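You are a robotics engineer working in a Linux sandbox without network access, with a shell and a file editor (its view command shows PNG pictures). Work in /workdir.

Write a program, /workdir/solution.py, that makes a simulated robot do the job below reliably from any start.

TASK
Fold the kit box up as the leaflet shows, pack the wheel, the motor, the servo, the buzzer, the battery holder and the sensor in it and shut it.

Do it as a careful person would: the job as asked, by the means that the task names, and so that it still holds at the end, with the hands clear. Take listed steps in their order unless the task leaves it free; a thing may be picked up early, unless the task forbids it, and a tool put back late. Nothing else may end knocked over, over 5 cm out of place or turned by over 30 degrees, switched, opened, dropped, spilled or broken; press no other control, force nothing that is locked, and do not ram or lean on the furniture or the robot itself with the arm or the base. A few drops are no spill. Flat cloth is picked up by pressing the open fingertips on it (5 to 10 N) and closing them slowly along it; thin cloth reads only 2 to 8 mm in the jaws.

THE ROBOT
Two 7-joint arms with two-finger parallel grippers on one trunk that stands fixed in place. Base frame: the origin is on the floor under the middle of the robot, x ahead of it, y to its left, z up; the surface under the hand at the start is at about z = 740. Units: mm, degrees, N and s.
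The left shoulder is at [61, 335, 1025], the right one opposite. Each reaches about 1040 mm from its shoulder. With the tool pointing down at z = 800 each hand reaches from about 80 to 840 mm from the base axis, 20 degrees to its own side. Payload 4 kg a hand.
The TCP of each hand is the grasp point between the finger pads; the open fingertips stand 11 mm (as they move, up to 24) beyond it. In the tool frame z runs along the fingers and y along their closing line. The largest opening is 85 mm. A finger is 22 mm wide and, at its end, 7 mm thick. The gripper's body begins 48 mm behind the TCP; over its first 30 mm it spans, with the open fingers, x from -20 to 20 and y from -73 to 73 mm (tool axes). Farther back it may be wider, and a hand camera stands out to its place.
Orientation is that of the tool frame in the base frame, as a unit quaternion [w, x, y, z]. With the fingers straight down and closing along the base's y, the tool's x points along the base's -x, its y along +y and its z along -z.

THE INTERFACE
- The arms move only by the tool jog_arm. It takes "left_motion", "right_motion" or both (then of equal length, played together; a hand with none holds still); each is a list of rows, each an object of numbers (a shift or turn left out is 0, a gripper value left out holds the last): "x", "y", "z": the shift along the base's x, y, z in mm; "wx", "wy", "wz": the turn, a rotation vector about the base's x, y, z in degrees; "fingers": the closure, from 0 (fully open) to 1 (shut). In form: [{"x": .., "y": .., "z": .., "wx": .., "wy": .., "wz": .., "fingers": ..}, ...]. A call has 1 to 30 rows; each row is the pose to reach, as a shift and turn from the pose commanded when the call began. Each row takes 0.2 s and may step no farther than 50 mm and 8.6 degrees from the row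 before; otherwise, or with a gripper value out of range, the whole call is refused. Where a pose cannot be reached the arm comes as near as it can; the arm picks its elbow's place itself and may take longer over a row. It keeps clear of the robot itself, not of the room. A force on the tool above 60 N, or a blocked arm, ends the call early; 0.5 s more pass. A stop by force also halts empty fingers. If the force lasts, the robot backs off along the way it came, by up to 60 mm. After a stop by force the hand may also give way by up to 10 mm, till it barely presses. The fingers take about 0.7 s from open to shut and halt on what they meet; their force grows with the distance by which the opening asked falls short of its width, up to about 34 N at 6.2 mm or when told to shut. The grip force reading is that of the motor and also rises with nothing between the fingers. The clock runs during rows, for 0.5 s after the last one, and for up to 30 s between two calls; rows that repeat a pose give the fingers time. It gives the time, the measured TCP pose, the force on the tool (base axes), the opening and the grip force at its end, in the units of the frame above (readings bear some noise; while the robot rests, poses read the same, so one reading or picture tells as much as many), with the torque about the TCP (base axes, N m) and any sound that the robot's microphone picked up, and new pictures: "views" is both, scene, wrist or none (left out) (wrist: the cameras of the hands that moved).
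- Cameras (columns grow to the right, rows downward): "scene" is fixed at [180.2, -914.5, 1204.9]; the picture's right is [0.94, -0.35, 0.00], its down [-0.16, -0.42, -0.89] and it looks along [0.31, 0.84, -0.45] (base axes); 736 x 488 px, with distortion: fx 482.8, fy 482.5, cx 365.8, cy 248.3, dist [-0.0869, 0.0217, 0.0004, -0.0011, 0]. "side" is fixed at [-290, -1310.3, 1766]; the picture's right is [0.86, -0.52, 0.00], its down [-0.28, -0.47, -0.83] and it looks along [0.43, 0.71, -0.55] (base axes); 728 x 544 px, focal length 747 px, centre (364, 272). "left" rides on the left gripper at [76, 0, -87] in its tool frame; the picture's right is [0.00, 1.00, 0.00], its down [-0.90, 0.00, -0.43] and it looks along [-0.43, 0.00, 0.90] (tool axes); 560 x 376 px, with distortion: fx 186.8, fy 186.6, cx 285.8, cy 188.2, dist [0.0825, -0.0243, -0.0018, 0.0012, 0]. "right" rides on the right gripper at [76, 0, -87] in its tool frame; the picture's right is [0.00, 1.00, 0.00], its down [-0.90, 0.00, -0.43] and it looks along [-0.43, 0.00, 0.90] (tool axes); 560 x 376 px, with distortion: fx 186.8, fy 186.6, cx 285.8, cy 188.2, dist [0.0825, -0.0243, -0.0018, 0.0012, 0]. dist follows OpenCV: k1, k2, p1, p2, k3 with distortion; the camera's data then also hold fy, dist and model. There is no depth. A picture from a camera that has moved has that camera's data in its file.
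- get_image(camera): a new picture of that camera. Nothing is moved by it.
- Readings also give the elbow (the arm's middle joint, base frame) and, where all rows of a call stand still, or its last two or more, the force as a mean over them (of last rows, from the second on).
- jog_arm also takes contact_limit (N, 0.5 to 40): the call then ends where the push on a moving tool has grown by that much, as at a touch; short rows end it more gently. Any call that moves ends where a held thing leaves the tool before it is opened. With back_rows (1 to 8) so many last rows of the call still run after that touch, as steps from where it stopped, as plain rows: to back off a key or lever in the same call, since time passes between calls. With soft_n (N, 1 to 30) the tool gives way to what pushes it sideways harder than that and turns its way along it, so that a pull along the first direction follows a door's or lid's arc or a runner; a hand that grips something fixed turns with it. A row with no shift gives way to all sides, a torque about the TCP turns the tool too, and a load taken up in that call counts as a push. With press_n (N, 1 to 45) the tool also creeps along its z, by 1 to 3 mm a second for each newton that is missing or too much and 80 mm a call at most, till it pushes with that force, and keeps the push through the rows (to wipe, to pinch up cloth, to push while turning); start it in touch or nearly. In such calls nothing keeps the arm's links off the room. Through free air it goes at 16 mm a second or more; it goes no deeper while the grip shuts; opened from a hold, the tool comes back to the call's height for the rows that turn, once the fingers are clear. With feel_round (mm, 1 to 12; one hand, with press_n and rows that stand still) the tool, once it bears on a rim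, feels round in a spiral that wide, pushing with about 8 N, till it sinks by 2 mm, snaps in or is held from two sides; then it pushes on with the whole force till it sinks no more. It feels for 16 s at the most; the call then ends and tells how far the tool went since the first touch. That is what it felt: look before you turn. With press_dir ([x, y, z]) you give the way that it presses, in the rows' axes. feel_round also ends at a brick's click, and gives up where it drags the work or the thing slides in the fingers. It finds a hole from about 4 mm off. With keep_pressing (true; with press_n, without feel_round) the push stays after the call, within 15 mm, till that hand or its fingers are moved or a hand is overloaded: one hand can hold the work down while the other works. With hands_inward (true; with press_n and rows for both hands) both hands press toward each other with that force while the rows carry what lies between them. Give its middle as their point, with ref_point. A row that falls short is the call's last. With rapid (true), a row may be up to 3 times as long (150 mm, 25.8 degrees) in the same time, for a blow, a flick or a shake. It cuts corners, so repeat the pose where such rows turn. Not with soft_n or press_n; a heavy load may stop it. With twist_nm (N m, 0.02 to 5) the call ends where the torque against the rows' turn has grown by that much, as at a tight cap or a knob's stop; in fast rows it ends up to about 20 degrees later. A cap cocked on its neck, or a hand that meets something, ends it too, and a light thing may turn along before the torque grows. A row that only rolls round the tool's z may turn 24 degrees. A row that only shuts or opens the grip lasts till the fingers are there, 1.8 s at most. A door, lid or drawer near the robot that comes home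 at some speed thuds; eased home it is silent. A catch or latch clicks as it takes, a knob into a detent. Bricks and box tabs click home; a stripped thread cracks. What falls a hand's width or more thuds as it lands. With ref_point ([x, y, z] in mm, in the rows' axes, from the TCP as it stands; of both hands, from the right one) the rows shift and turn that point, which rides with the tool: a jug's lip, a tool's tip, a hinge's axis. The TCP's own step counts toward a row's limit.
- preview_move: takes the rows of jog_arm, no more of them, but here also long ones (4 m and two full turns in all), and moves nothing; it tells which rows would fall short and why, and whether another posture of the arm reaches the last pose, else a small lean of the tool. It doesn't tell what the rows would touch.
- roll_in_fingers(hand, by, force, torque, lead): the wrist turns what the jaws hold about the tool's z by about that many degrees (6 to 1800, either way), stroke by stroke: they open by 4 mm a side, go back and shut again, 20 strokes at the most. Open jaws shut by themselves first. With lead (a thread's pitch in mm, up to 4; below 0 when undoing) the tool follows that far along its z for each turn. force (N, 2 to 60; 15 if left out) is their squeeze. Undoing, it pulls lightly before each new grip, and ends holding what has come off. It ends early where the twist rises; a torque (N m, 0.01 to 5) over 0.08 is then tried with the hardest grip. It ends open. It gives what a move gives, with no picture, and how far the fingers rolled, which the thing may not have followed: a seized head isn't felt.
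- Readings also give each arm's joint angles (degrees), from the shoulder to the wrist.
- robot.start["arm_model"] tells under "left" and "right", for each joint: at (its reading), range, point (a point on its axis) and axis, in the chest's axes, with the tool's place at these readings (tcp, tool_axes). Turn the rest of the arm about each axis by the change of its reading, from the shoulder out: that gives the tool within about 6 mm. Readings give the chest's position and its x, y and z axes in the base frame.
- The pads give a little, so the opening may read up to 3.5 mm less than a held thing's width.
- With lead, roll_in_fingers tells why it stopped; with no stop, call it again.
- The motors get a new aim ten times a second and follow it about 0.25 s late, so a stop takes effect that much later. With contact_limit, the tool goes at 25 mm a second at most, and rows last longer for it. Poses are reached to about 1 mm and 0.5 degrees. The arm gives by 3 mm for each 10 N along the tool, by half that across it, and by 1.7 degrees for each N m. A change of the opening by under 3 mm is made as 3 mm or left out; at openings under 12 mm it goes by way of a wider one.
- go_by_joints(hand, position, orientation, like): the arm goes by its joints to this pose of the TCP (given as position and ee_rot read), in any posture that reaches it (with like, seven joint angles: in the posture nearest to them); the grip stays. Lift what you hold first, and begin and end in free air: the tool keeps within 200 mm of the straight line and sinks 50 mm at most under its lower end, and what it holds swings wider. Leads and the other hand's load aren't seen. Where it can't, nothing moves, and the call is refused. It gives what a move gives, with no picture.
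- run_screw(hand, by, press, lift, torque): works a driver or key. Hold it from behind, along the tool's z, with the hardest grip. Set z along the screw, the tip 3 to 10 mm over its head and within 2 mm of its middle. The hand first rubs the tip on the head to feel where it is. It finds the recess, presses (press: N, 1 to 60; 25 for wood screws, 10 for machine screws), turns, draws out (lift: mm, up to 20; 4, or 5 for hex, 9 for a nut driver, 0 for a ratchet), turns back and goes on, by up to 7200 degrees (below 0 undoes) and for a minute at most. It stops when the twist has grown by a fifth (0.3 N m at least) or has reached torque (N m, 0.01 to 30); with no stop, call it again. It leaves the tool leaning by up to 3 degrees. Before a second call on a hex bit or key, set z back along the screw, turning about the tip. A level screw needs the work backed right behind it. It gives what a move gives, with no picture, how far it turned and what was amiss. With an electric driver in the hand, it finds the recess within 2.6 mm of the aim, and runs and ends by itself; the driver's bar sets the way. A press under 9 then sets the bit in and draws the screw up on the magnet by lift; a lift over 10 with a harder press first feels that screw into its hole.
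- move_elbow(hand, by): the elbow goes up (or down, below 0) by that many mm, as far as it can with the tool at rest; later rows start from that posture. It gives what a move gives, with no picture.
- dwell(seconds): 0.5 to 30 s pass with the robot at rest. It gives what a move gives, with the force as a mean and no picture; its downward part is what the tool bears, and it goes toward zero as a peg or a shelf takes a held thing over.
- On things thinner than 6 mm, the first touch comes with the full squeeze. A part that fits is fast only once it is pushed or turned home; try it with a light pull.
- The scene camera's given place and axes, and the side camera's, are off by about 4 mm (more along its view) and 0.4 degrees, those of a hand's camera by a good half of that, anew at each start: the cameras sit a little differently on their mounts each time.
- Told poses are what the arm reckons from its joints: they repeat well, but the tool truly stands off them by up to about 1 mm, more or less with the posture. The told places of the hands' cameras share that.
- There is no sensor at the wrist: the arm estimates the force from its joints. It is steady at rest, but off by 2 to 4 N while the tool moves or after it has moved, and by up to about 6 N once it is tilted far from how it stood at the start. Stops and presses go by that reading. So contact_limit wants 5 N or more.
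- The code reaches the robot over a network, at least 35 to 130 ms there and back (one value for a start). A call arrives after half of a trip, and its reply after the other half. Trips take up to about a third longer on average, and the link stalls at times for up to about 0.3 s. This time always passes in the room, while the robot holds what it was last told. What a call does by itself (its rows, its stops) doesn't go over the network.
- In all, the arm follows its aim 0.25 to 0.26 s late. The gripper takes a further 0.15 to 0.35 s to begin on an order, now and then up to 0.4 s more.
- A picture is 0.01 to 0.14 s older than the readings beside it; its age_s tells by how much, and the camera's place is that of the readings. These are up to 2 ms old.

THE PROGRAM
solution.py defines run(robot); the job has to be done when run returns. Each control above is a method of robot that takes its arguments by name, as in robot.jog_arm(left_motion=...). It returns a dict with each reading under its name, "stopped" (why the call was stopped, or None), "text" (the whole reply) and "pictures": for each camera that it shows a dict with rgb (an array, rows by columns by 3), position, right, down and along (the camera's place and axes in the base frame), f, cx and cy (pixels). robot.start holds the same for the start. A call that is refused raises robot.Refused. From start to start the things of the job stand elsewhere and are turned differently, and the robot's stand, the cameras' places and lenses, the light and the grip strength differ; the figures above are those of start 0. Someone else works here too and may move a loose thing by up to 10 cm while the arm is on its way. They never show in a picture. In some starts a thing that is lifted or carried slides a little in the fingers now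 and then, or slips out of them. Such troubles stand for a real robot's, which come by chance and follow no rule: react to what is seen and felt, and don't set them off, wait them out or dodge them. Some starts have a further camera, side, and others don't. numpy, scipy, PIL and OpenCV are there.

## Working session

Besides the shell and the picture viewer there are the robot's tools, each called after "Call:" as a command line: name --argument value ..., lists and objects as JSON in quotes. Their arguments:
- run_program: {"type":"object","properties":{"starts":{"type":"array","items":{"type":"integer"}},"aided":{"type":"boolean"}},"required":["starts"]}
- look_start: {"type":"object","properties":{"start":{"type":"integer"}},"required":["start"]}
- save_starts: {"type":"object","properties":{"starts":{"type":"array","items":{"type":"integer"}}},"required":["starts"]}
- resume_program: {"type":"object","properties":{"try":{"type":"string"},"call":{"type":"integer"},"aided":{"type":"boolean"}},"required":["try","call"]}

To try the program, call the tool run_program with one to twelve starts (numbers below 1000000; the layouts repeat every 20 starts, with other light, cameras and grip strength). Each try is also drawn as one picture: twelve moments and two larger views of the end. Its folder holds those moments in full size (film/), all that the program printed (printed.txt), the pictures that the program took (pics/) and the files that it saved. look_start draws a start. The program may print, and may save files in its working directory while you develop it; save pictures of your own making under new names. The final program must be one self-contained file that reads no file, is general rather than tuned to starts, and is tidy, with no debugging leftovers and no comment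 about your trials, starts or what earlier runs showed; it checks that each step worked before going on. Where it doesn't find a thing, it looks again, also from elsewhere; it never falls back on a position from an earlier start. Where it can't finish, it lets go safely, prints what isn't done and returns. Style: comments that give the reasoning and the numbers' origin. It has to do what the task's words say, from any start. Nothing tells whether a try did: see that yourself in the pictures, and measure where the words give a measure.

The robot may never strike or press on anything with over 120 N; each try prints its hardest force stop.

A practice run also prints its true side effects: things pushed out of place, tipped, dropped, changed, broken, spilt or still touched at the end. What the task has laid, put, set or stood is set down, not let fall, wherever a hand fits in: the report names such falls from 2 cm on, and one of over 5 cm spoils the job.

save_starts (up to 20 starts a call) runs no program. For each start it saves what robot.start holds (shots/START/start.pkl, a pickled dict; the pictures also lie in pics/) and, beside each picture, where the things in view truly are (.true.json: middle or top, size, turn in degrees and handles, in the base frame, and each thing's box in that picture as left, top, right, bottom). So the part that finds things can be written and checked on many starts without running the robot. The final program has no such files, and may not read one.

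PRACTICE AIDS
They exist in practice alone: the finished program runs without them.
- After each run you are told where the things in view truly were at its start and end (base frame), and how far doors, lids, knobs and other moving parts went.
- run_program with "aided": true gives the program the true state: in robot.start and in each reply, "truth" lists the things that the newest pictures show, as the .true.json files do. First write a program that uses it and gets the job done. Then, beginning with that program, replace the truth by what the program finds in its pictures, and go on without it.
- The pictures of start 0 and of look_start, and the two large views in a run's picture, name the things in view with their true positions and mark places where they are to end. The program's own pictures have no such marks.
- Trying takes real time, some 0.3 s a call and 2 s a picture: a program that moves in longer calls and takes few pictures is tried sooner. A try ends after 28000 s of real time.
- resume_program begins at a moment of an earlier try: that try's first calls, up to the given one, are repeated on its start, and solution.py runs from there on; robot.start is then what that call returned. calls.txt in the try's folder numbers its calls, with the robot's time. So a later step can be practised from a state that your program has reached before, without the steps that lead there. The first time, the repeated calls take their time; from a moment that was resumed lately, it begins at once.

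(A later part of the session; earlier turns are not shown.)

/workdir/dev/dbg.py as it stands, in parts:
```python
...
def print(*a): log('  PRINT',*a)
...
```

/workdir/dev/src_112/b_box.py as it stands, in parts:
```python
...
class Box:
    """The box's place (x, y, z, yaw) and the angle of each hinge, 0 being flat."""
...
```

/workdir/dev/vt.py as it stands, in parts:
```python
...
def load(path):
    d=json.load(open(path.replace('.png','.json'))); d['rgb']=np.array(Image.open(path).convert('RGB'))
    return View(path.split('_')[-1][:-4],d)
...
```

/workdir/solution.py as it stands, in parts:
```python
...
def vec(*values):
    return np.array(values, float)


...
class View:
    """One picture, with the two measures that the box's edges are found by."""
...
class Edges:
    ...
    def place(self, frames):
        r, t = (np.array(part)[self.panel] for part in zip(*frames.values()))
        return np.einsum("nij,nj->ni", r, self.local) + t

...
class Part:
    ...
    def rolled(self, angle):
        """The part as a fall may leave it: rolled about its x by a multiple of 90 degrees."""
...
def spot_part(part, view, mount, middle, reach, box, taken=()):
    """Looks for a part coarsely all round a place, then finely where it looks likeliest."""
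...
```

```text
truly, at the start (base frame, mm): kit box middle [398.0, -117.0, 741.0], turned 180.0 degrees; wheel middle [494.0, 358.0, 758.0], turned -69.0 degrees; kit box inside top [398.0, -119.0, 743.0], turned 180.0 degrees; motor middle [409.0, 323.0, 760.0], turned 23.0 degrees; servo middle [438.0, 249.0, 759.0], turned 18.0 degrees; buzzer middle [525.0, 280.0, 758.0], turned 16.0 degrees; battery holder middle [320.0, 287.0, 758.0], turned 19.0 degrees; sensor middle [349.0, 213.0, 758.0], turned 24.0 degrees; kit box front wall middle [398.0, 1.0, 741.0], turned to -0.0 degrees (shut 90.0, open 0.0); kit box wall top middle [399.0, 31.0, 741.0], turned to -0.0 degrees (shut 90.0, open 0.0); goods board middle [416.0, 282.0, 744.0], turned -69.0 degrees; kit box inner wall middle [399.0, 60.0, 741.0], turned to -0.0 degrees (shut 90.0, open 0.0); kit box right front ear middle [275.0, 0.0, 741.0], turned to -0.0 degrees (shut 90.0, open 0.0); kit box right side middle [275.0, -117.0, 741.0], turned to 0.0 degrees (shut 90.0, open 0.0); kit box left front ear middle [521.0, 0.0, 741.0], turned to -0.0 degrees (shut 90.0, open 0.0); kit box left side middle [521.0, -118.0, 741.0], turned to 0.0 degrees (shut 90.0, open 0.0)
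truly, at the end (base frame, mm): kit box middle [457.0, -197.0, 741.0], turned 180.0 degrees; wheel middle [404.0, -214.0, 752.0], turned -143.0 degrees; kit box inside top [457.0, -198.0, 743.0], turned 180.0 degrees; motor middle [462.0, -234.0, 754.0], turned -90.0 degrees; servo middle [508.0, -222.0, 753.0], turned 0.0 degrees; buzzer middle [415.0, -154.0, 752.0], turned -92.0 degrees; battery holder middle [469.0, -162.0, 752.0], turned -90.0 degrees; sensor middle [514.0, -166.0, 752.0], turned 0.0 degrees; kit box right lid wing middle [365.0, -200.0, 773.0], turned to 90.6 degrees (shut 90.0, open 0.0); kit box right side middle [360.0, -196.0, 768.0], turned to 89.5 degrees (shut 90.0, open 0.0); kit box lid middle [457.0, -204.0, 793.0], turned to 93.0 degrees (shut 90.0, open 0.0); kit box right back ear middle [389.0, -285.0, 768.0], turned to 89.5 degrees (shut 90.0, open 0.0); kit box right front ear middle [390.0, -108.0, 768.0], turned to 89.6 degrees (shut 90.0, open 0.0); kit box wall top middle [457.0, -108.0, 794.0], turned to 92.4 degrees (shut 90.0, open 0.0); kit box back wall middle [457.0, -289.0, 768.0], turned to 87.7 degrees (shut 90.0, open 0.0); kit box lid flap middle [457.0, -116.0, 770.0], turned to 86.7 degrees (shut 90.0, open 0.0)
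truly, parts that move: kit box front wall turns from 90 (shut) to 0 (open) degrees: -0 at the start, -0 to 90.5 on the way, 89.5 at the end; kit box wall top turns from 90 (shut) to 0 (open) degrees: -0 at the start, -0 to 98.4 on the way, 92.4 at the end; kit box inner wall turns from 90 (shut) to 0 (open) degrees: -0 at the start, -0.3 to 109.1 on the way, 86.9 at the end; kit box right front ear turns from 90 (shut) to 0 (open) degrees: -0 at the start, -37.5 to 156.2 on the way, 89.6 at the end; kit box right side turns from 90 (shut) to 0 (open) degrees: 0 at the start, 0 to 149.2 on the way, 89.5 at the end; kit box left front ear turns from 90 (shut) to 0 (open) degrees: -0 at the start, -52.7 to 156.6 on the way, 89.6 at the end; kit box left side turns from 90 (shut) to 0 (open) degrees: 0 at the start, 0 to 153.2 on the way, 89.5 at the end; kit box back wall turns from 90 (shut) to 0 (open) degrees: -0 at the start, -0 to 90.5 on the way, 87.7 at the end
The grip on the sensor has failed.
The sensor isn't where it was seen.
The box is folded, packed and shut.

start 18713: the program ran to its end; ended at 1141 s after 507 calls; force stops 0; side effects: none; picture: runs/114_start18713/film.png
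truly, at the start (base frame, mm): kit box middle [454.0, -43.0, 741.0], turned 161.0 degrees; wheel middle [488.0, 440.0, 758.0], turned -23.0 degrees; kit box inside top [454.0, -44.0, 743.0], turned 161.0 degrees; motor middle [454.0, 355.0, 760.0], turned 69.0 degrees; servo middle [527.0, 324.0, 759.0], turned 64.0 degrees; buzzer middle [566.0, 408.0, 758.0], turned 62.0 degrees; battery holder middle [417.0, 267.0, 758.0], turned 65.0 degrees; sensor middle [490.0, 235.0, 758.0], turned 70.0 degrees; goods board middle [488.0, 332.0, 744.0], turned -23.0 degrees; kit box right side middle [338.0, -2.0, 741.0], turned to 0.0 degrees (shut 90.0, open 0.0); kit box right front ear middle [377.0, 109.0, 741.0], turned to -0.0 degrees (shut 90.0, open 0.0); kit box front wall middle [493.0, 69.0, 741.0], turned to -0.0 degrees (shut 90.0, open 0.0); kit box right back ear middle [299.0, -113.0, 741.0], turned to 0.0 degrees (shut 90.0, open 0.0); kit box wall top middle [503.0, 97.0, 741.0], turned to -0.0 degrees (shut 90.0, open 0.0); kit box back wall middle [415.0, -154.0, 741.0], turned to -0.0 degrees (shut 90.0, open 0.0); kit box inner wall middle [513.0, 125.0, 741.0], turned to -0.0 degrees (shut 90.0, open 0.0)
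truly, at the end (base frame, mm): kit box middle [460.0, -199.0, 741.0], turned 179.0 degrees; kit box inside top [460.0, -201.0, 743.0], turned 179.0 degrees; motor middle [465.0, -237.0, 754.0], turned 89.0 degrees; servo middle [512.0, -227.0, 753.0], turned -1.0 degrees; buzzer middle [419.0, -156.0, 752.0], turned 90.0 degrees; battery holder middle [473.0, -164.0, 752.0], turned 90.0 degrees; sensor middle [519.0, -169.0, 752.0], turned -1.0 degrees; kit box right lid wing middle [368.0, -202.0, 773.0], turned to 91.2 degrees (shut 90.0, open 0.0); kit box right side middle [363.0, -198.0, 768.0], turned to 89.8 degrees (shut 90.0, open 0.0); kit box lid middle [460.0, -206.0, 793.0], turned to 93.0 degrees (shut 90.0, open 0.0); kit box right back ear middle [391.0, -287.0, 768.0], turned to 89.5 degrees (shut 90.0, open 0.0); kit box right front ear middle [394.0, -110.0, 768.0], turned to 89.6 degrees (shut 90.0, open 0.0); kit box wall top middle [461.0, -111.0, 794.0], turned to 94.5 degrees (shut 90.0, open 0.0); kit box back wall middle [459.0, -292.0, 768.0], turned to 87.7 degrees (shut 90.0, open 0.0); kit box lid flap middle [461.0, -119.0, 770.0], turned to 86.7 degrees (shut 90.0, open 0.0); kit box inner wall middle [461.0, -114.0, 768.0], turned to 84.7 degrees (shut 90.0, open 0.0)
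truly, parts that move: kit box right side turns from 90 (shut) to 0 (open) degrees: 0 at the start, 0 to 147.8 on the way, 89.8 at the end; kit box right front ear turns from 90 (shut) to 0 (open) degrees: -0 at the start, -31.8 to 156.2 on the way, 89.6 at the end; kit box front wall turns from 90 (shut) to 0 (open) degrees: -0 at the start, -0 to 90.5 on the way, 89.5 at the end; kit box right back ear turns from 90 (shut) to 0 (open) degrees: 0 at the start, -31.7 to 156.2 on the way, 89.5 at the end; kit box wall top turns from 90 (shut) to 0 (open) degrees: -0 at the start, -0.5 to 98.6 on the way, 94.5 at the end; kit box back wall turns from 90 (shut) to 0 (open) degrees: -0 at the start, -0 to 90.5 on the way, 87.7 at the end; kit box inner wall turns from 90 (shut) to 0 (open) degrees: -0 at the start, -0.7 to 108.9 on the way, 84.7 at the end; kit box left side turns from 90 (shut) to 0 (open) degrees: 0 at the start, 0 to 154 on the way, 89.7 at the end
The servo isn't where it was seen.
The box is folded, packed and shut.

start 18814: the program ran to its end; ended at 1196 s after 513 calls; force stops 0; side effects: none; picture: runs/114_start18814/film.png
truly, at the start (base frame, mm): kit box middle [441.0, -39.0, 741.0], turned -173.0 degrees; wheel middle [552.0, 321.0, 758.0], turned -144.0 degrees; kit box inside top [441.0, -41.0, 743.0], turned -173.0 degrees; motor middle [497.0, 394.0, 760.0], turned -52.0 degrees; servo middle [433.0, 348.0, 759.0], turned -57.0 degrees; buzzer middle [484.0, 272.0, 758.0], turned -59.0 degrees; battery holder middle [440.0, 472.0, 758.0], turned -56.0 degrees; sensor middle [376.0, 425.0, 758.0], turned -51.0 degrees; kit box right side middle [318.0, -54.0, 741.0], turned to 0.0 degrees (shut 90.0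, open 0.0); kit box front wall middle [427.0, 78.0, 741.0], turned to -0.0 degrees (shut 90.0, open 0.0); kit box right front ear middle [305.0, 63.0, 741.0], turned to -0.0 degrees (shut 90.0, open 0.0); kit box wall top middle [423.0, 108.0, 741.0], turned to -0.0 degrees (shut 90.0, open 0.0); kit box inner wall middle [420.0, 137.0, 741.0], turned to -0.0 degrees (shut 90.0, open 0.0); kit box back wall middle [455.0, -157.0, 741.0], turned to -0.0 degrees (shut 90.0, open 0.0); kit box right back ear middle [333.0, -171.0, 741.0], turned to 0.0 degrees (shut 90.0, open 0.0); kit box left side middle [563.0, -25.0, 741.0], turned to 0.0 degrees (shut 90.0, open 0.0)
truly, at the end (base frame, mm): kit box middle [455.0, -200.0, 741.0], turned 179.0 degrees; wheel middle [401.0, -217.0, 752.0], turned -145.0 degrees; kit box inside top [455.0, -201.0, 743.0], turned 179.0 degrees; motor middle [459.0, -237.0, 754.0], turned -92.0 degrees; servo middle [507.0, -227.0, 753.0], turned 179.0 degrees; buzzer middle [415.0, -155.0, 752.0], turned -92.0 degrees; battery holder middle [468.0, -165.0, 752.0], turned -91.0 degrees; sensor middle [513.0, -170.0, 752.0], turned 179.0 degrees; kit box right lid wing middle [364.0, -201.0, 772.0], turned to 91.3 degrees (shut 90.0, open 0.0); kit box right side middle [359.0, -197.0, 768.0], turned to 89.7 degrees (shut 90.0, open 0.0); kit box lid middle [455.0, -207.0, 793.0], turned to 93.1 degrees (shut 90.0, open 0.0); kit box right back ear middle [386.0, -286.0, 768.0], turned to 89.5 degrees (shut 90.0, open 0.0); kit box right front ear middle [390.0, -110.0, 768.0], turned to 89.6 degrees (shut 90.0, open 0.0); kit box wall top middle [457.0, -111.0, 794.0], turned to 94.0 degrees (shut 90.0, open 0.0); kit box back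 wall middle [453.0, -292.0, 768.0], turned to 87.7 degrees (shut 90.0, open 0.0); kit box lid flap middle [457.0, -119.0, 770.0], turned to 86.7 degrees (shut 90.0, open 0.0)
truly, parts that move: kit box right side turns from 90 (shut) to 0 (open) degrees: 0 at the start, 0 to 147.9 on the way, 89.7 at the end; kit box front wall turns from 90 (shut) to 0 (open) degrees: -0 at the start, -0 to 90.6 on the way, 89.5 at the end; kit box right front ear turns from 90 (shut) to 0 (open) degrees: -0 at the start, -32.3 to 155.5 on the way, 89.6 at the end; kit box wall top turns from 90 (shut) to 0 (open) degrees: -0 at the start, -0.2 to 98.3 on the way, 94 at the end; kit box inner wall turns from 90 (shut) to 0 (open) degrees: -0 at the start, -0.5 to 108.7 on the way, 85.3 at the end; kit box back wall turns from 90 (shut) to 0 (open) degrees: -0 at the start, -0 to 90.5 on the way, 87.7 at the end; kit box right back ear turns from 90 (shut) to 0 (open) degrees: 0 at the start, -32.2 to 156.3 on the way, 89.5 at the end; kit box left side turns from 90 (shut) to 0 (open) degrees: 0 at the start, 0 to 152.7 on the way, 89.9 at the end
The box is folded, packed and shut.

start 18915: the program ran to its end; ended at 1194 s after 513 calls; force stops 0; side effects: none; picture: runs/114_start18915/film.png
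truly, at the start (base frame, mm): kit box middle [412.0, -80.0, 741.0], turned -164.0 degrees; wheel middle [518.0, 267.0, 758.0], turned -90.0 degrees; kit box inside top [413.0, -81.0, 743.0], turned -164.0 degrees; motor middle [426.0, 265.0, 760.0], turned 2.0 degrees; servo middle [427.0, 186.0, 759.0], turned -3.0 degrees; buzzer middle [518.0, 183.0, 758.0], turned -5.0 degrees; battery holder middle [330.0, 264.0, 758.0], turned -2.0 degrees; sensor middle [330.0, 184.0, 758.0], turned 3.0 degrees; kit box front wall middle [379.0, 34.0, 741.0], turned to -0.0 degrees (shut 90.0, open 0.0); kit box wall top middle [371.0, 63.0, 741.0], turned to -0.0 degrees (shut 90.0, open 0.0); kit box right front ear middle [262.0, -1.0, 741.0], turned to -0.0 degrees (shut 90.0, open 0.0); kit box inner wall middle [363.0, 91.0, 741.0], turned to -0.0 degrees (shut 90.0, open 0.0); kit box right side middle [294.0, -114.0, 741.0], turned to 0.0 degrees (shut 90.0, open 0.0); kit box left front ear middle [498.0, 67.0, 741.0], turned to -0.0 degrees (shut 90.0, open 0.0); kit box left side middle [531.0, -45.0, 741.0], turned to 0.0 degrees (shut 90.0, open 0.0); kit box back wall middle [445.0, -193.0, 741.0], turned to -0.0 degrees (shut 90.0, open 0.0)
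truly, at the end (base frame, mm): kit box middle [456.0, -196.0, 741.0], turned 180.0 degrees; wheel middle [403.0, -211.0, 752.0], turned 178.0 degrees; kit box inside top [456.0, -198.0, 743.0], turned 180.0 degrees; motor middle [460.0, -232.0, 754.0], turned -90.0 degrees; servo middle [507.0, -222.0, 753.0], turned 0.0 degrees; buzzer middle [416.0, -151.0, 752.0], turned -88.0 degrees; battery holder middle [467.0, -159.0, 752.0], turned -91.0 degrees; sensor middle [514.0, -165.0, 752.0], turned 0.0 degrees; kit box right lid wing middle [364.0, -200.0, 772.0], turned to 91.2 degrees (shut 90.0, open 0.0); kit box right side middle [359.0, -196.0, 768.0], turned to 89.7 degrees (shut 90.0, open 0.0); kit box lid middle [456.0, -203.0, 793.0], turned to 93.2 degrees (shut 90.0, open 0.0); kit box right back ear middle [388.0, -284.0, 768.0], turned to 89.5 degrees (shut 90.0, open 0.0); kit box right front ear middle [389.0, -107.0, 768.0], turned to 89.6 degrees (shut 90.0, open 0.0); kit box wall top middle [456.0, -108.0, 794.0], turned to 94.0 degrees (shut 90.0, open 0.0); kit box back wall middle [455.0, -289.0, 768.0], turned to 87.7 degrees (shut 90.0, open 0.0); kit box lid flap middle [456.0, -116.0, 770.0], turned to 86.5 degrees (shut 90.0, open 0.0)
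truly, parts that move: kit box front wall turns from 90 (shut) to 0 (open) degrees: -0 at the start, -0 to 90.6 on the way, 89.5 at the end; kit box wall top turns from 90 (shut) to 0 (open) degrees: -0 at the start, -0 to 97.4 on the way, 94 at the end; kit box right front ear turns from 90 (shut) to 0 (open) degrees: -0 at the start, -33.2 to 156.4 on the way, 89.6 at the end; kit box inner wall turns from 90 (shut) to 0 (open) degrees: -0 at the start, -0.1 to 108.9 on the way, 85.2 at the end; kit box right side turns from 90 (shut) to 0 (open) degrees: 0 at the start, 0 to 148.2 on the way, 89.7 at the end; kit box left front ear turns from 90 (shut) to 0 (open) degrees: -0 at the start, -53.7 to 156.6 on the way, 89.6 at the end; kit box left side turns from 90 (shut) to 0 (open) degrees: 0 at the start, 0 to 153.6 on the way, 89.7 at the end; kit box back wall turns from 90 (shut) to 0 (open) degrees: -0 at the start, -0 to 90.5 on the way, 87.7 at the end
The grip on the buzzer has failed.
The buzzer isn't where it was seen.
The box is folded, packed and shut.

start 19016: the program ran to its end; ended at 1166 s after 505 calls; force stops 0; side effects: none; picture: runs/114_start19016/film.png
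truly, at the start (base frame, mm): kit box middle [382.0, -95.0, 741.0], turned 168.0 degrees; wheel middle [469.0, 286.0, 758.0], turned -84.0 degrees; kit box inside top [382.0, -97.0, 743.0], turned 168.0 degrees; motor middle [378.0, 275.0, 760.0], turned 8.0 degrees; servo middle [386.0, 196.0, 759.0], turned 3.0 degrees; buzzer middle [478.0, 203.0, 758.0], turned 1.0 degrees; battery holder middle [282.0, 265.0, 758.0], turned 4.0 degrees; sensor middle [291.0, 185.0, 758.0], turned 9.0 degrees; kit box left side middle [502.0, -121.0, 741.0], turned to 0.0 degrees (shut 90.0, open 0.0); kit box left front ear middle [527.0, -6.0, 741.0], turned to -0.0 degrees (shut 90.0, open 0.0); kit box front wall middle [407.0, 21.0, 741.0], turned to -0.0 degrees (shut 90.0, open 0.0); kit box wall top middle [413.0, 50.0, 741.0], turned to -0.0 degrees (shut 90.0, open 0.0); kit box inner wall middle [419.0, 79.0, 741.0], turned to -0.0 degrees (shut 90.0, open 0.0); kit box left back ear middle [478.0, -236.0, 741.0], turned to 0.0 degrees (shut 90.0, open 0.0); kit box back wall middle [357.0, -211.0, 741.0], turned to -0.0 degrees (shut 90.0, open 0.0); kit box right side middle [262.0, -69.0, 741.0], turned to 0.0 degrees (shut 90.0, open 0.0)
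truly, at the end (base frame, mm): kit box middle [448.0, -197.0, 741.0], turned 179.0 degrees; wheel middle [393.0, -215.0, 752.0], turned -145.0 degrees; kit box inside top [448.0, -199.0, 743.0], turned 179.0 degrees; motor middle [452.0, -236.0, 754.0], turned -91.0 degrees; servo middle [499.0, -223.0, 753.0], turned 0.0 degrees; buzzer middle [407.0, -155.0, 752.0], turned -89.0 degrees; battery holder middle [460.0, -161.0, 752.0], turned 89.0 degrees; sensor middle [505.0, -167.0, 752.0], turned -1.0 degrees; kit box right lid wing middle [357.0, -200.0, 773.0], turned to 92.2 degrees (shut 90.0, open 0.0); kit box right side middle [351.0, -196.0, 768.0], turned to 89.8 degrees (shut 90.0, open 0.0); kit box lid middle [448.0, -204.0, 794.0], turned to 92.8 degrees (shut 90.0, open 0.0); kit box right back ear middle [380.0, -285.0, 768.0], turned to 89.5 degrees (shut 90.0, open 0.0); kit box right front ear middle [382.0, -108.0, 768.0], turned to 89.6 degrees (shut 90.0, open 0.0); kit box wall top middle [449.0, -109.0, 794.0], turned to 94.6 degrees (shut 90.0, open 0.0); kit box back wall middle [447.0, -290.0, 768.0], turned to 87.6 degrees (shut 90.0, open 0.0); kit box lid flap middle [449.0, -117.0, 771.0], turned to 86.9 degrees (shut 90.0, open 0.0)
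truly, parts that move: kit box left side turns from 90 (shut) to 0 (open) degrees: 0 at the start, 0 to 155.2 on the way, 89.8 at the end; kit box left front ear turns from 90 (shut) to 0 (open) degrees: -0 at the start, -59.6 to 157.2 on the way, 89.6 at the end; kit box front wall turns from 90 (shut) to 0 (open) degrees: -0 at the start, -0 to 90.5 on the way, 89.5 at the end; kit box wall top turns from 90 (shut) to 0 (open) degrees: -0 at the start, -0 to 98.2 on the way, 94.6 at the end; kit box inner wall turns from 90 (shut) to 0 (open) degrees: -0 at the start, -0 to 109.6 on the way, 84.6 at the end; kit box left back ear turns from 90 (shut) to 0 (open) degrees: 0 at the start, -59.5 to 155.8 on the way, 89.5 at the end; kit box back wall turns from 90 (shut) to 0 (open) degrees: -0 at the start, -0 to 90.5 on the way, 87.6 at the end; kit box right side turns from 90 (shut) to 0 (open) degrees: 0 at the start, 0 to 148.8 on the way, 89.8 at the end
The box is folded, packed and shut.

start 19119: the program ran to its end; ended at 1163 s after 517 calls; force stops 0; side effects: none; picture: runs/114_start19119/film.png
truly, at the start (base frame, mm): kit box middle [419.0, -126.0, 741.0], turned -168.0 degrees; wheel middle [415.0, 381.0, 758.0], turned -16.0 degrees; kit box inside top [419.0, -127.0, 743.0], turned -168.0 degrees; motor middle [393.0, 292.0, 760.0], turned 76.0 degrees; servo middle [469.0, 271.0, 759.0], turned 71.0 degrees; buzzer middle [496.0, 358.0, 758.0], turned 69.0 degrees; battery holder middle [367.0, 199.0, 758.0], turned 72.0 degrees; sensor middle [444.0, 178.0, 758.0], turned 77.0 degrees; kit box front wall middle [395.0, -10.0, 741.0], turned to -0.0 degrees (shut 90.0, open 0.0); kit box wall top middle [389.0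, 19.0, 741.0], turned to -0.0 degrees (shut 90.0, open 0.0); kit box inner wall middle [383.0, 48.0, 741.0], turned to -0.0 degrees (shut 90.0, open 0.0); kit box right front ear middle [274.0, -36.0, 741.0], turned to -0.0 degrees (shut 90.0, open 0.0); goods board middle [429.0, 273.0, 744.0], turned -16.0 degrees; kit box left front ear middle [515.0, 14.0, 741.0], turned to -0.0 degrees (shut 90.0, open 0.0); kit box right side middle [298.0, -151.0, 741.0], turned to 0.0 degrees (shut 90.0, open 0.0); kit box left side middle [539.0, -101.0, 741.0], turned to 0.0 degrees (shut 90.0, open 0.0)
truly, at the end (base frame, mm): kit box middle [458.0, -199.0, 741.0], turned 180.0 degrees; wheel middle [404.0, -220.0, 752.0], turned 0.0 degrees; kit box inside top [458.0, -201.0, 743.0], turned 180.0 degrees; motor middle [462.0, -237.0, 754.0], turned 89.0 degrees; servo middle [509.0, -225.0, 753.0], turned 0.0 degrees; buzzer middle [417.0, -156.0, 752.0], turned 90.0 degrees; battery holder middle [470.0, -164.0, 752.0], turned 90.0 degrees; sensor middle [516.0, -168.0, 752.0], turned 0.0 degrees; kit box right lid wing middle [366.0, -202.0, 773.0], turned to 90.8 degrees (shut 90.0, open 0.0); kit box right side middle [361.0, -198.0, 768.0], turned to 89.4 degrees (shut 90.0, open 0.0); kit box lid middle [458.0, -206.0, 794.0], turned to 92.8 degrees (shut 90.0, open 0.0); kit box right back ear middle [390.0, -287.0, 768.0], turned to 89.5 degrees (shut 90.0, open 0.0); kit box right front ear middle [391.0, -110.0, 768.0], turned to 89.6 degrees (shut 90.0, open 0.0); kit box wall top middle [458.0, -110.0, 794.0], turned to 91.4 degrees (shut 90.0, open 0.0); kit box back wall middle [457.0, -292.0, 768.0], turned to 87.6 degrees (shut 90.0, open 0.0); kit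 box lid flap middle [458.0, -119.0, 771.0], turned to 87.0 degrees (shut 90.0, open 0.0)
truly, parts that move: kit box front wall turns from 90 (shut) to 0 (open) degrees: -0 at the start, -0 to 90.5 on the way, 89.5 at the end; kit box wall top turns from 90 (shut) to 0 (open) degrees: -0 at the start, -0 to 97.6 on the way, 91.4 at the end; kit box inner wall turns from 90 (shut) to 0 (open) degrees: -0 at the start, -0.6 to 108.7 on the way, 87.8 at the end; kit box right front ear turns from 90 (shut) to 0 (open) degrees: -0 at the start, -35.8 to 155.9 on the way, 89.6 at the end; kit box left front ear turns from 90 (shut) to 0 (open) degrees: -0 at the start, -57 to 156 on the way, 89.6 at the end; kit box right side turns from 90 (shut) to 0 (open) degrees: 0 at the start, 0 to 148.7 on the way, 89.4 at the end; kit box left side turns from 90 (shut) to 0 (open) degrees: 0 at the start, 0 to 154.5 on the way, 89.8 at the end; kit box back wall turns from 90 (shut) to 0 (open) degrees: -0 at the start, -0 to 90.5 on the way, 87.6 at the end
The grip on the sensor has failed.
The sensor isn't where it was seen.
The box is folded, packed and shut.
```

View /workdir/runs/114_start18404/film.png

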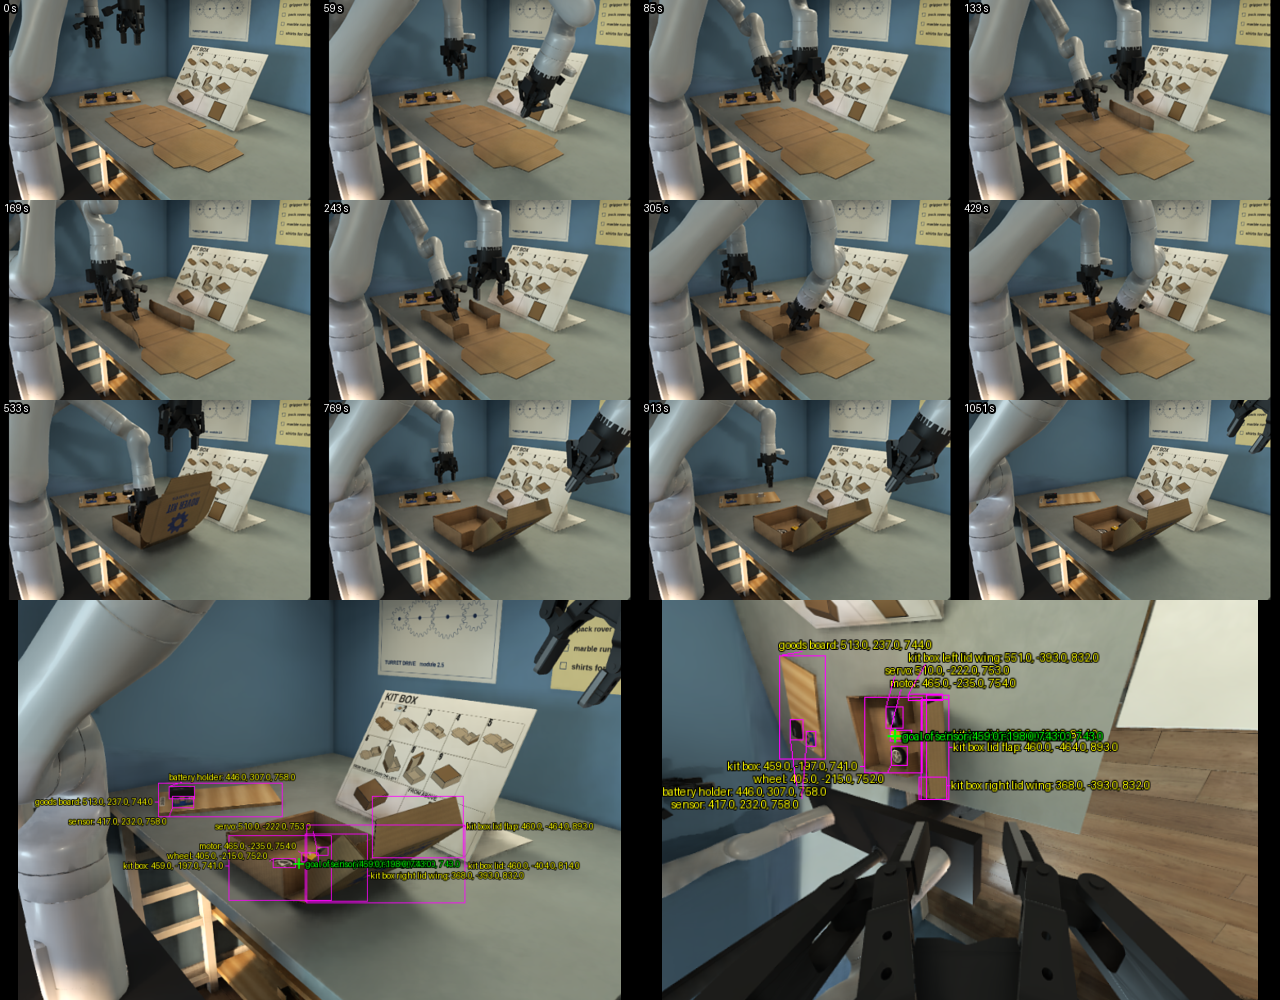

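```bash
cd /workdir && tail -62 runs/114_start18404/calls.txt | awk '{printf "%s %s %s | ", $1,$2,$4}'; echo; ls runs/114_start18404/pics/*.png | tail -14 | xargs -n1 basename | tr '\n' ' '; python - <<'E'
import json,glob
for f in sorted(glob.glob('runs/114_start18404/pics/*_left.json'))[-11:]:
    d=json.load(open(f)); print(f[-13:], [round(x) for x in d['position']], [round(x,2) for x in d['along']], [round(x,2) for x in d['right']])
E
ls runs/114_start18404 runs/114_start18404/film; cat mkd; sed -n 1,200p dev/dbg.py | grep -n "resum\|STATE\|state" | head -20
```

```text
383 883.0 jog_arm | 384 884.0 jog_arm | 385 886.1 jog_arm | 386 891.3 jog_arm | 387 892.5 jog_arm | 388 894.3 jog_arm | 389 895.7 jog_arm | 390 901.2 go_by_joints | 391 902.5 jog_arm | 392 902.6 get_image | 393 913.4 go_by_joints | 394 914.2 jog_arm | 395 914.3 get_image | 396 918.5 go_by_joints | 397 919.3 jog_arm | 398 919.4 get_image | 399 924.7 go_by_joints | 400 926.0 jog_arm | 401 928.8 jog_arm | 402 930.5 jog_arm | 403 931.9 jog_arm | 404 934.5 jog_arm | 405 935.9 jog_arm | 406 936.8 jog_arm | 407 937.5 jog_arm | 408 939.3 jog_arm | 409 949.4 go_by_joints | 410 951.0 jog_arm | 411 951.1 get_image | 412 964.8 go_by_joints | 413 965.6 jog_arm | 414 965.7 get_image | 415 992.7 go_by_joints | 416 993.5 jog_arm | 417 993.6 get_image | 418 1014.6 go_by_joints | 419 1015.4 jog_arm | 420 1017.2 jog_arm | 421 1018.0 jog_arm | 422 1019.2 jog_arm | 423 1021.2 jog_arm | 424 1022.0 jog_arm | 425 1026.6 go_by_joints | 426 1028.1 jog_arm | 427 1029.9 jog_arm | 428 1030.7 jog_arm | 429 1031.9 jog_arm | 430 1033.8 jog_arm | 431 1034.6 jog_arm | 432 1037.2 go_by_joints | 433 1039.3 jog_arm | 434 1041.2 jog_arm | 435 1042.0 jog_arm | 436 1043.2 jog_arm | 437 1044.0 jog_arm | 438 1044.8 jog_arm | 439 1045.6 jog_arm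 | 440 1047.4 jog_arm | 441 1048.2 jog_arm | 442 1049.6 jog_arm | 443 1050.4 jog_arm | 444 1051.2 jog_arm | 
359_right.png 374_right.png 383_left.png 387_left.png 402_left.png 406_left.png 421_left.png 425_left.png 440_left.png 444_left.png 447_left.png 460_left.png 464_left.png 467_left.png 387_left.json [600, 312, 915] [0.12, -0.42, -0.9] [0.96, 0.26, 0.01]
402_left.json [459, -158, 988] [-0.0, -0.43, -0.9] [1.0, 0.0, -0.0]
406_left.json [608, 244, 918] [-0.41, 0.15, -0.9] [-0.34, -0.94, -0.0]
421_left.json [460, -157, 988] [-0.0, -0.43, -0.9] [1.0, -0.0, -0.0]
425_left.json [575, 167, 916] [-0.4, 0.17, -0.9] [-0.39, -0.92, 0.0]
440_left.json [459, -157, 987] [0.0, -0.43, -0.9] [1.0, 0.0, 0.0]
444_left.json [658, 127, 917] [-0.39, 0.19, -0.9] [-0.44, -0.9, 0.0]
447_left.json [646, 198, 916] [-0.41, 0.13, -0.9] [-0.29, -0.96, 0.0]
460_left.json [459, -156, 988] [-0.0, -0.44, -0.9] [1.0, -0.0, -0.0]
464_left.json [591, 259, 1057] [-0.43, 0.0, -0.9] [0.0, -1.0, -0.01]
467_left.json [305, 288, 908] [-0.0, 0.43, -0.9] [-1.0, -0.0, 0.0]
runs/114_start18404:
calls.txt
film
film.png
pics
printed.txt
solution.py

runs/114_start18404/film:
00_0s.png
01_59s.png
02_85s.png
03_133s.png
04_169s.png
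05_243s.png
06_305s.png
07_429s.png
08_533s.png
09_769s.png
10_913s.png
11_1051s.png
#!/bin/bash
# mkd [until] [verbose steps] [run_dir step]
cd /workdir; cat src/[a-z]_*.py dev/dbg.py > solution.py
echo "UNTIL='$1'; VERBOSE='$2'.split(',')" >> solution.py
if [ -n "$3" ]; then python3 - "$3" "$4" >> solution.py <<'P'
import pickle,sys
n,b=pickle.load(open(f'runs/{sys.argv[1]}/states.pkl','rb'))[sys.argv[2]]
print(f"RESUME=({sys.argv[2]!r},{n},{b!r})"); print('resume at call',n,file=sys.stderr)
P
fi
python3 -m py_compile solution.py
40:def state(j): return {k:v for k,v in vars(j).items() if k not in('arms','box','seen','felt','handled')}|dict(clicks=j.arms.clicks,box=j.box and j.box.values,aim={h:vars(p) for h,p in j.arms.aim.items()},holding=dict(j.arms.holding),kin={h:vars(k) for h,k in j.arms.kinematics.items()})
102:            S[name]=(spy.n,base64.b64encode(pickle.dumps(state(j))).decode()); pickle.dump(S,open('states.pkl','wb'))
```

```bash
cd /workdir && python - <<'E'
from PIL import Image
W=Image.new('RGB',(1120,752))
for i,n in enumerate((447,460,464,467)):
    W.paste(Image.open(f'runs/114_start18404/pics/{n}_left.png'),(560*(i%2),376*(i//2)))
W.save('v/a.png')
E
cat runs/114_start18404/pics/464_left.json | head -c 700; echo; sed -n 1,75p src/c_see.py
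```

```text
{"position": [590.8, 259.0, 1057.3], "right": [0.0007, -1.0, -0.0055], "down": [-0.9026, -0.003, 0.4306], "along": [-0.4306, 0.0046, -0.9026], "f": 186.8, "cx": 285.8, "cy": 188.2, "fy": 186.6, "dist": [0.0825, -0.0243, -0.0018, 0.0012, 0], "model": "radial", "age_s": 0.087}
# ---------------------------------------------------------------------------- seeing the box

class View:
    """One picture, with the two measures that the box's edges are found by."""

    def __init__(self, camera, picture):
        self.camera, self.picture = camera, picture
        self.rgb = cv2.GaussianBlur(np.asarray(picture["rgb"], np.float32), (0, 0), 0.6)
        total = self.rgb.sum(2)
        # Brown card is much redder than the grey table, in shade as in light.
        self.brown = (self.rgb[..., 0] - self.rgb[..., 2]) / (total + 20)
        self.light = np.log(total + 20)

    def mounted(self, mount):
        """The camera's place and axes, corrected by a turn and a shift in its own axes."""
        axes = np.array([self.picture[k] for k in ("right", "down", "along")], float).T
        return vec(*self.picture["position"]) + axes @ mount[3:], axes @ from_rotvec(mount[:3])

    def project(self, points, mount):
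        """Pixels of base-frame points; those outside the lens model's range lie far off."""
        eye, axes = self.mounted(mount)
        pic, p = self.picture, (points - eye) @ axes
        depth = np.maximum(p[..., 2], 1)
        x, y = p[..., 0] / depth, p[..., 1] / depth
        r2 = x * x + y * y
        k1, k2, p1, p2, k3 = pic.get("dist", np.zeros(5))
        scale = 1 + k1 * r2 + k2 * r2 ** 2 + k3 * r2 ** 3
        u = pic["f"] * (x * scale + 2 * p1 * x * y + p2 * (r2 + 2 * x * x)) + pic["cx"]
        v = pic.get("fy", pic["f"]) * (y * scale + p1 * (r2 + 2 * y * y) + 2 * p2 * x * y)
        return np.where((r2 < 3.3)[..., None], np.stack([u, v + pic["cy"]], -1), -1e4)

    def holds(self, pixels, border=3):
        rows, columns = self.light.shape
        return ((pixels > border) & (pixels < vec(columns, rows) - 1 - border)).all(-1)

    def shows_hand(self, pixels):
        """Where a hand's camera sees its own open fingers and their base, measured on a picture."""
        aside = abs(pixels[..., 0] - self.picture["cx"]) / self.picture["f"]
        below = (pixels[..., 1] - self.picture["cy"]) / self.picture["f"]
        return (aside > 0.34) & (below > 0.6 * aside - 0.11) | (below > 0.66)


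def sample(image, pixels):
    pixels = pixels.astype(np.float32)
    return cv2.remap(image, pixels[..., 0], pixels[..., 1], cv2.INTER_LINEAR,
                     borderMode=cv2.BORDER_REPLICATE)


DARK = np.log(150)  # on the scale of View.light
OUTLINE, CREASE, OVERLAP = range(3)  # card against the room, a flat crease, card against card


class Edges:
    """Those edge samples of a box in a supposed state that one view ought to show."""

    def __init__(self, box, view, mount, panels=None):
        frames, (eye, _) = box.frames(), view.mounted(mount)
        names = list(PANELS)
        keep = np.isin(EDGE_PANEL, [names.index(name) for name in panels or names])
        self.view, self.panel, self.local = view, EDGE_PANEL[keep], EDGE_POINT[keep]
        r = np.array([r for r, _ in frames.values()])[self.panel]
        along, out = (np.einsum("nij,nj->ni", r, d[keep]) for d in (EDGE_ALONG, EDGE_OUT))
        ray = self.place(frames) - eye
        aside = unit(np.cross(along, ray))
        aside *= np.sign((aside * out).sum(1))[:, None]
        flat = np.array([abs(box.values.get(name, 0)) < 12 for name in names])[self.panel]
        crease = EDGE_IS_HINGE[keep] & flat & ((ray * r[:, :, 2]).sum(1) < 0)
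        # Of a cut edge's two arrises, the one farther out in the picture bounds the card.
        face = np.where(crease, 1, np.sign((aside * r[:, :, 2]).sum(1)))
        self.local = self.local + np.outer(face, HALF * EZ)
        points = self.place(frames)
        distance = np.linalg.norm(points - eye, axis=1)
        pixel = distance[:, None] / view.picture["f"]
        seen = first_hit(frames, eye, points - 0.5 * aside) > distance - 8
        behind = np.minimum(*(first_hit(frames, eye, points + k * pixel * aside) for k in (1, 5)))
```

View /workdir/v/a.png

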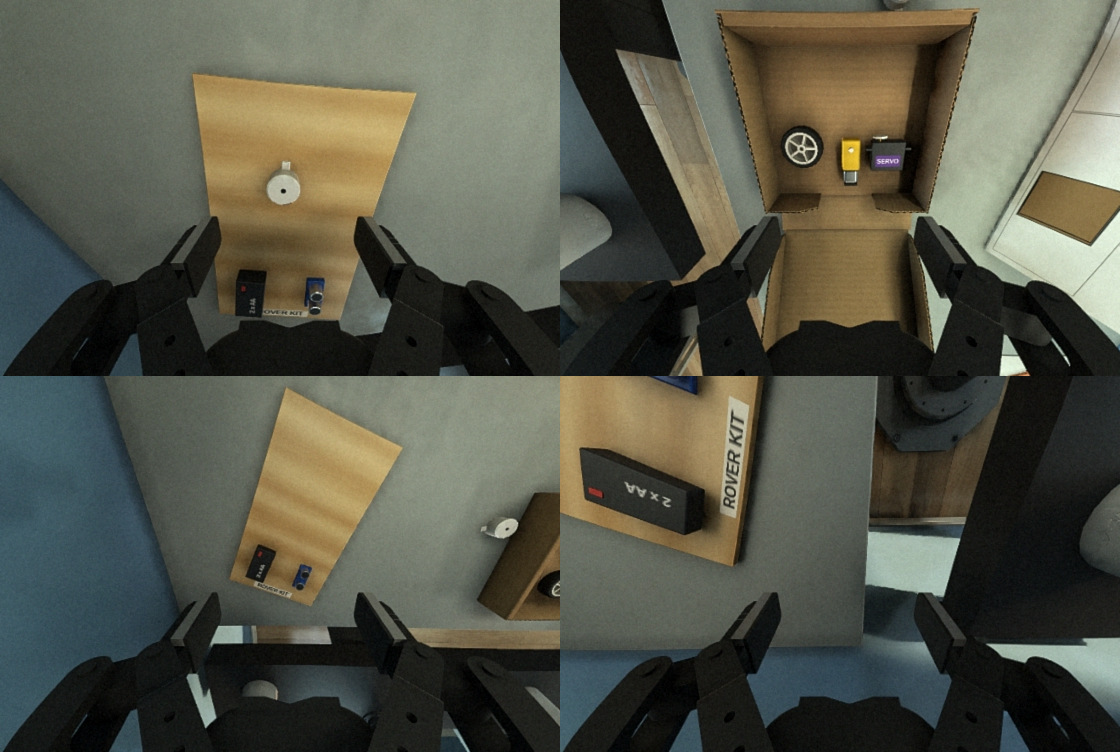

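```bash
cd /workdir && cat > dev/replay.py <<'E'
import sys,json,glob; sys.path.insert(0,'/workdir')
import numpy as np
from PIL import Image
import importlib.util
def load(path='/workdir/solution.py'):
    sp=importlib.util.spec_from_file_location('sol',path); m=importlib.util.module_from_spec(sp); sp.loader.exec_module(m); return m
def view(S,f):
    d=json.load(open(f[:-4]+'.json')); d['rgb']=np.array(Image.open(f).convert('RGB')); return S.View('left',d)
E
grep -n "class Box" -A22 src/b_box.py | head -40; python - <<'E'
import sys; sys.path.insert(0,'dev')
from replay import *
S=load(); P={p.name:p for p in S.PARTS}; box=S.Box({'x':459,'y':-197,'yaw':0})
for n,mid,reach in ((464,(515,260),280),(467,(305,364),120)):
    v=view(S,f'runs/114_start18404/pics/{n}_left.png')
    for a in (0,90,180,270):
        sh=P['buzzer'].rolled(a) if a else P['buzzer']
        s=S.spot_part(sh,v,np.zeros(6),S.vec(*mid),reach,box); print(n,a,round(float(s.merit),2),s.place.round(),s.ground[0])
E
```

```text
48:class Box:
49-    """The box's place (x, y, z, yaw) and the angle of each hinge, 0 being flat."""
50-
51-    def __init__(self, x, y, yaw):
52-        self.values = {"x": x, "y": y, "z": TABLE, "yaw": yaw, **dict.fromkeys(HINGES, 0.0)}
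53-
54-    def __getitem__(self, key):
55-        return self.values[key]
56-
57-    def changed(self, changes):
58-        box = Box(0, 0, 0)
59-        box.values = {**self.values, **changes}
60-        return box
61-
62-    @property
63-    def origin(self):
64-        return vec(self["x"], self["y"], self["z"])
65-
66-    @property
67-    def axes(self):
68-        return turn(EZ, self["yaw"])
69-
70-    def local(self, place):Traceback (most recent call last):
  File "<stdin>", line 3, in <module>
TypeError: Box.__init__() missing 2 required positional arguments: 'y' and 'yaw'
```

```bash
cd /workdir && python - <<'E'
import sys; sys.path.insert(0,'dev')
from replay import *
S=load(); P={p.name:p for p in S.PARTS}; box=S.Box(459,-197,0)
for n,mid,reach in ((464,(515,260),280),(467,(305,364),120)):
    v=view(S,f'runs/114_start18404/pics/{n}_left.png')
    for a in (0,90,180,270):
        sh=P['buzzer'].rolled(a) if a else P['buzzer']
        s=S.spot_part(sh,v,np.zeros(6),S.vec(*mid),reach,box); print(n,a,round(float(s.merit),2),s.place.round(),s.ground[0])
E
python - <<'E'
import json,glob,collections
# which left pictures are lookouts, over all unaided final runs
c=collections.Counter()
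for f in glob.glob('/workdir/runs/1*_start*/pics/*_left.json')+glob.glob('/workdir/runs/0[89]*_start*/pics/*_left.json'):
    d=json.load(open(f)); p=d['position']
    if p[2]>1040 and d['along'][2]<-.88: c[round(p[0]/20)*20,round(p[1]/20)*20]+=1
print(c.most_common(12))
E
df -h /workdir | tail -1
```

```text
464 0 -0.13 [294. 392.] 0.0
464 90 0.06 [309. 364.] 0.0
464 180 0.04 [294. 392.] 0.0
464 270 0.06 [309. 364.] 0.0
467 0 -0.13 [233. 465.] 0.0
467 90 0.04 [239. 448.] 0.0
467 180 0.02 [234. 464.] 0.0
467 270 0.04 [239. 448.] 0.0
[((600, 260), 349), ((540, 60), 99), ((600, 200), 29), ((540, -120), 19), ((400, 420), 18), ((400, 400), 16), ((580, 260), 15), ((380, 200), 14), ((520, 60), 10), ((420, 380), 10), ((380, 420), 10), ((360, 200), 9)]
/dev/vda        252G  9.7G   72G  12% /
```

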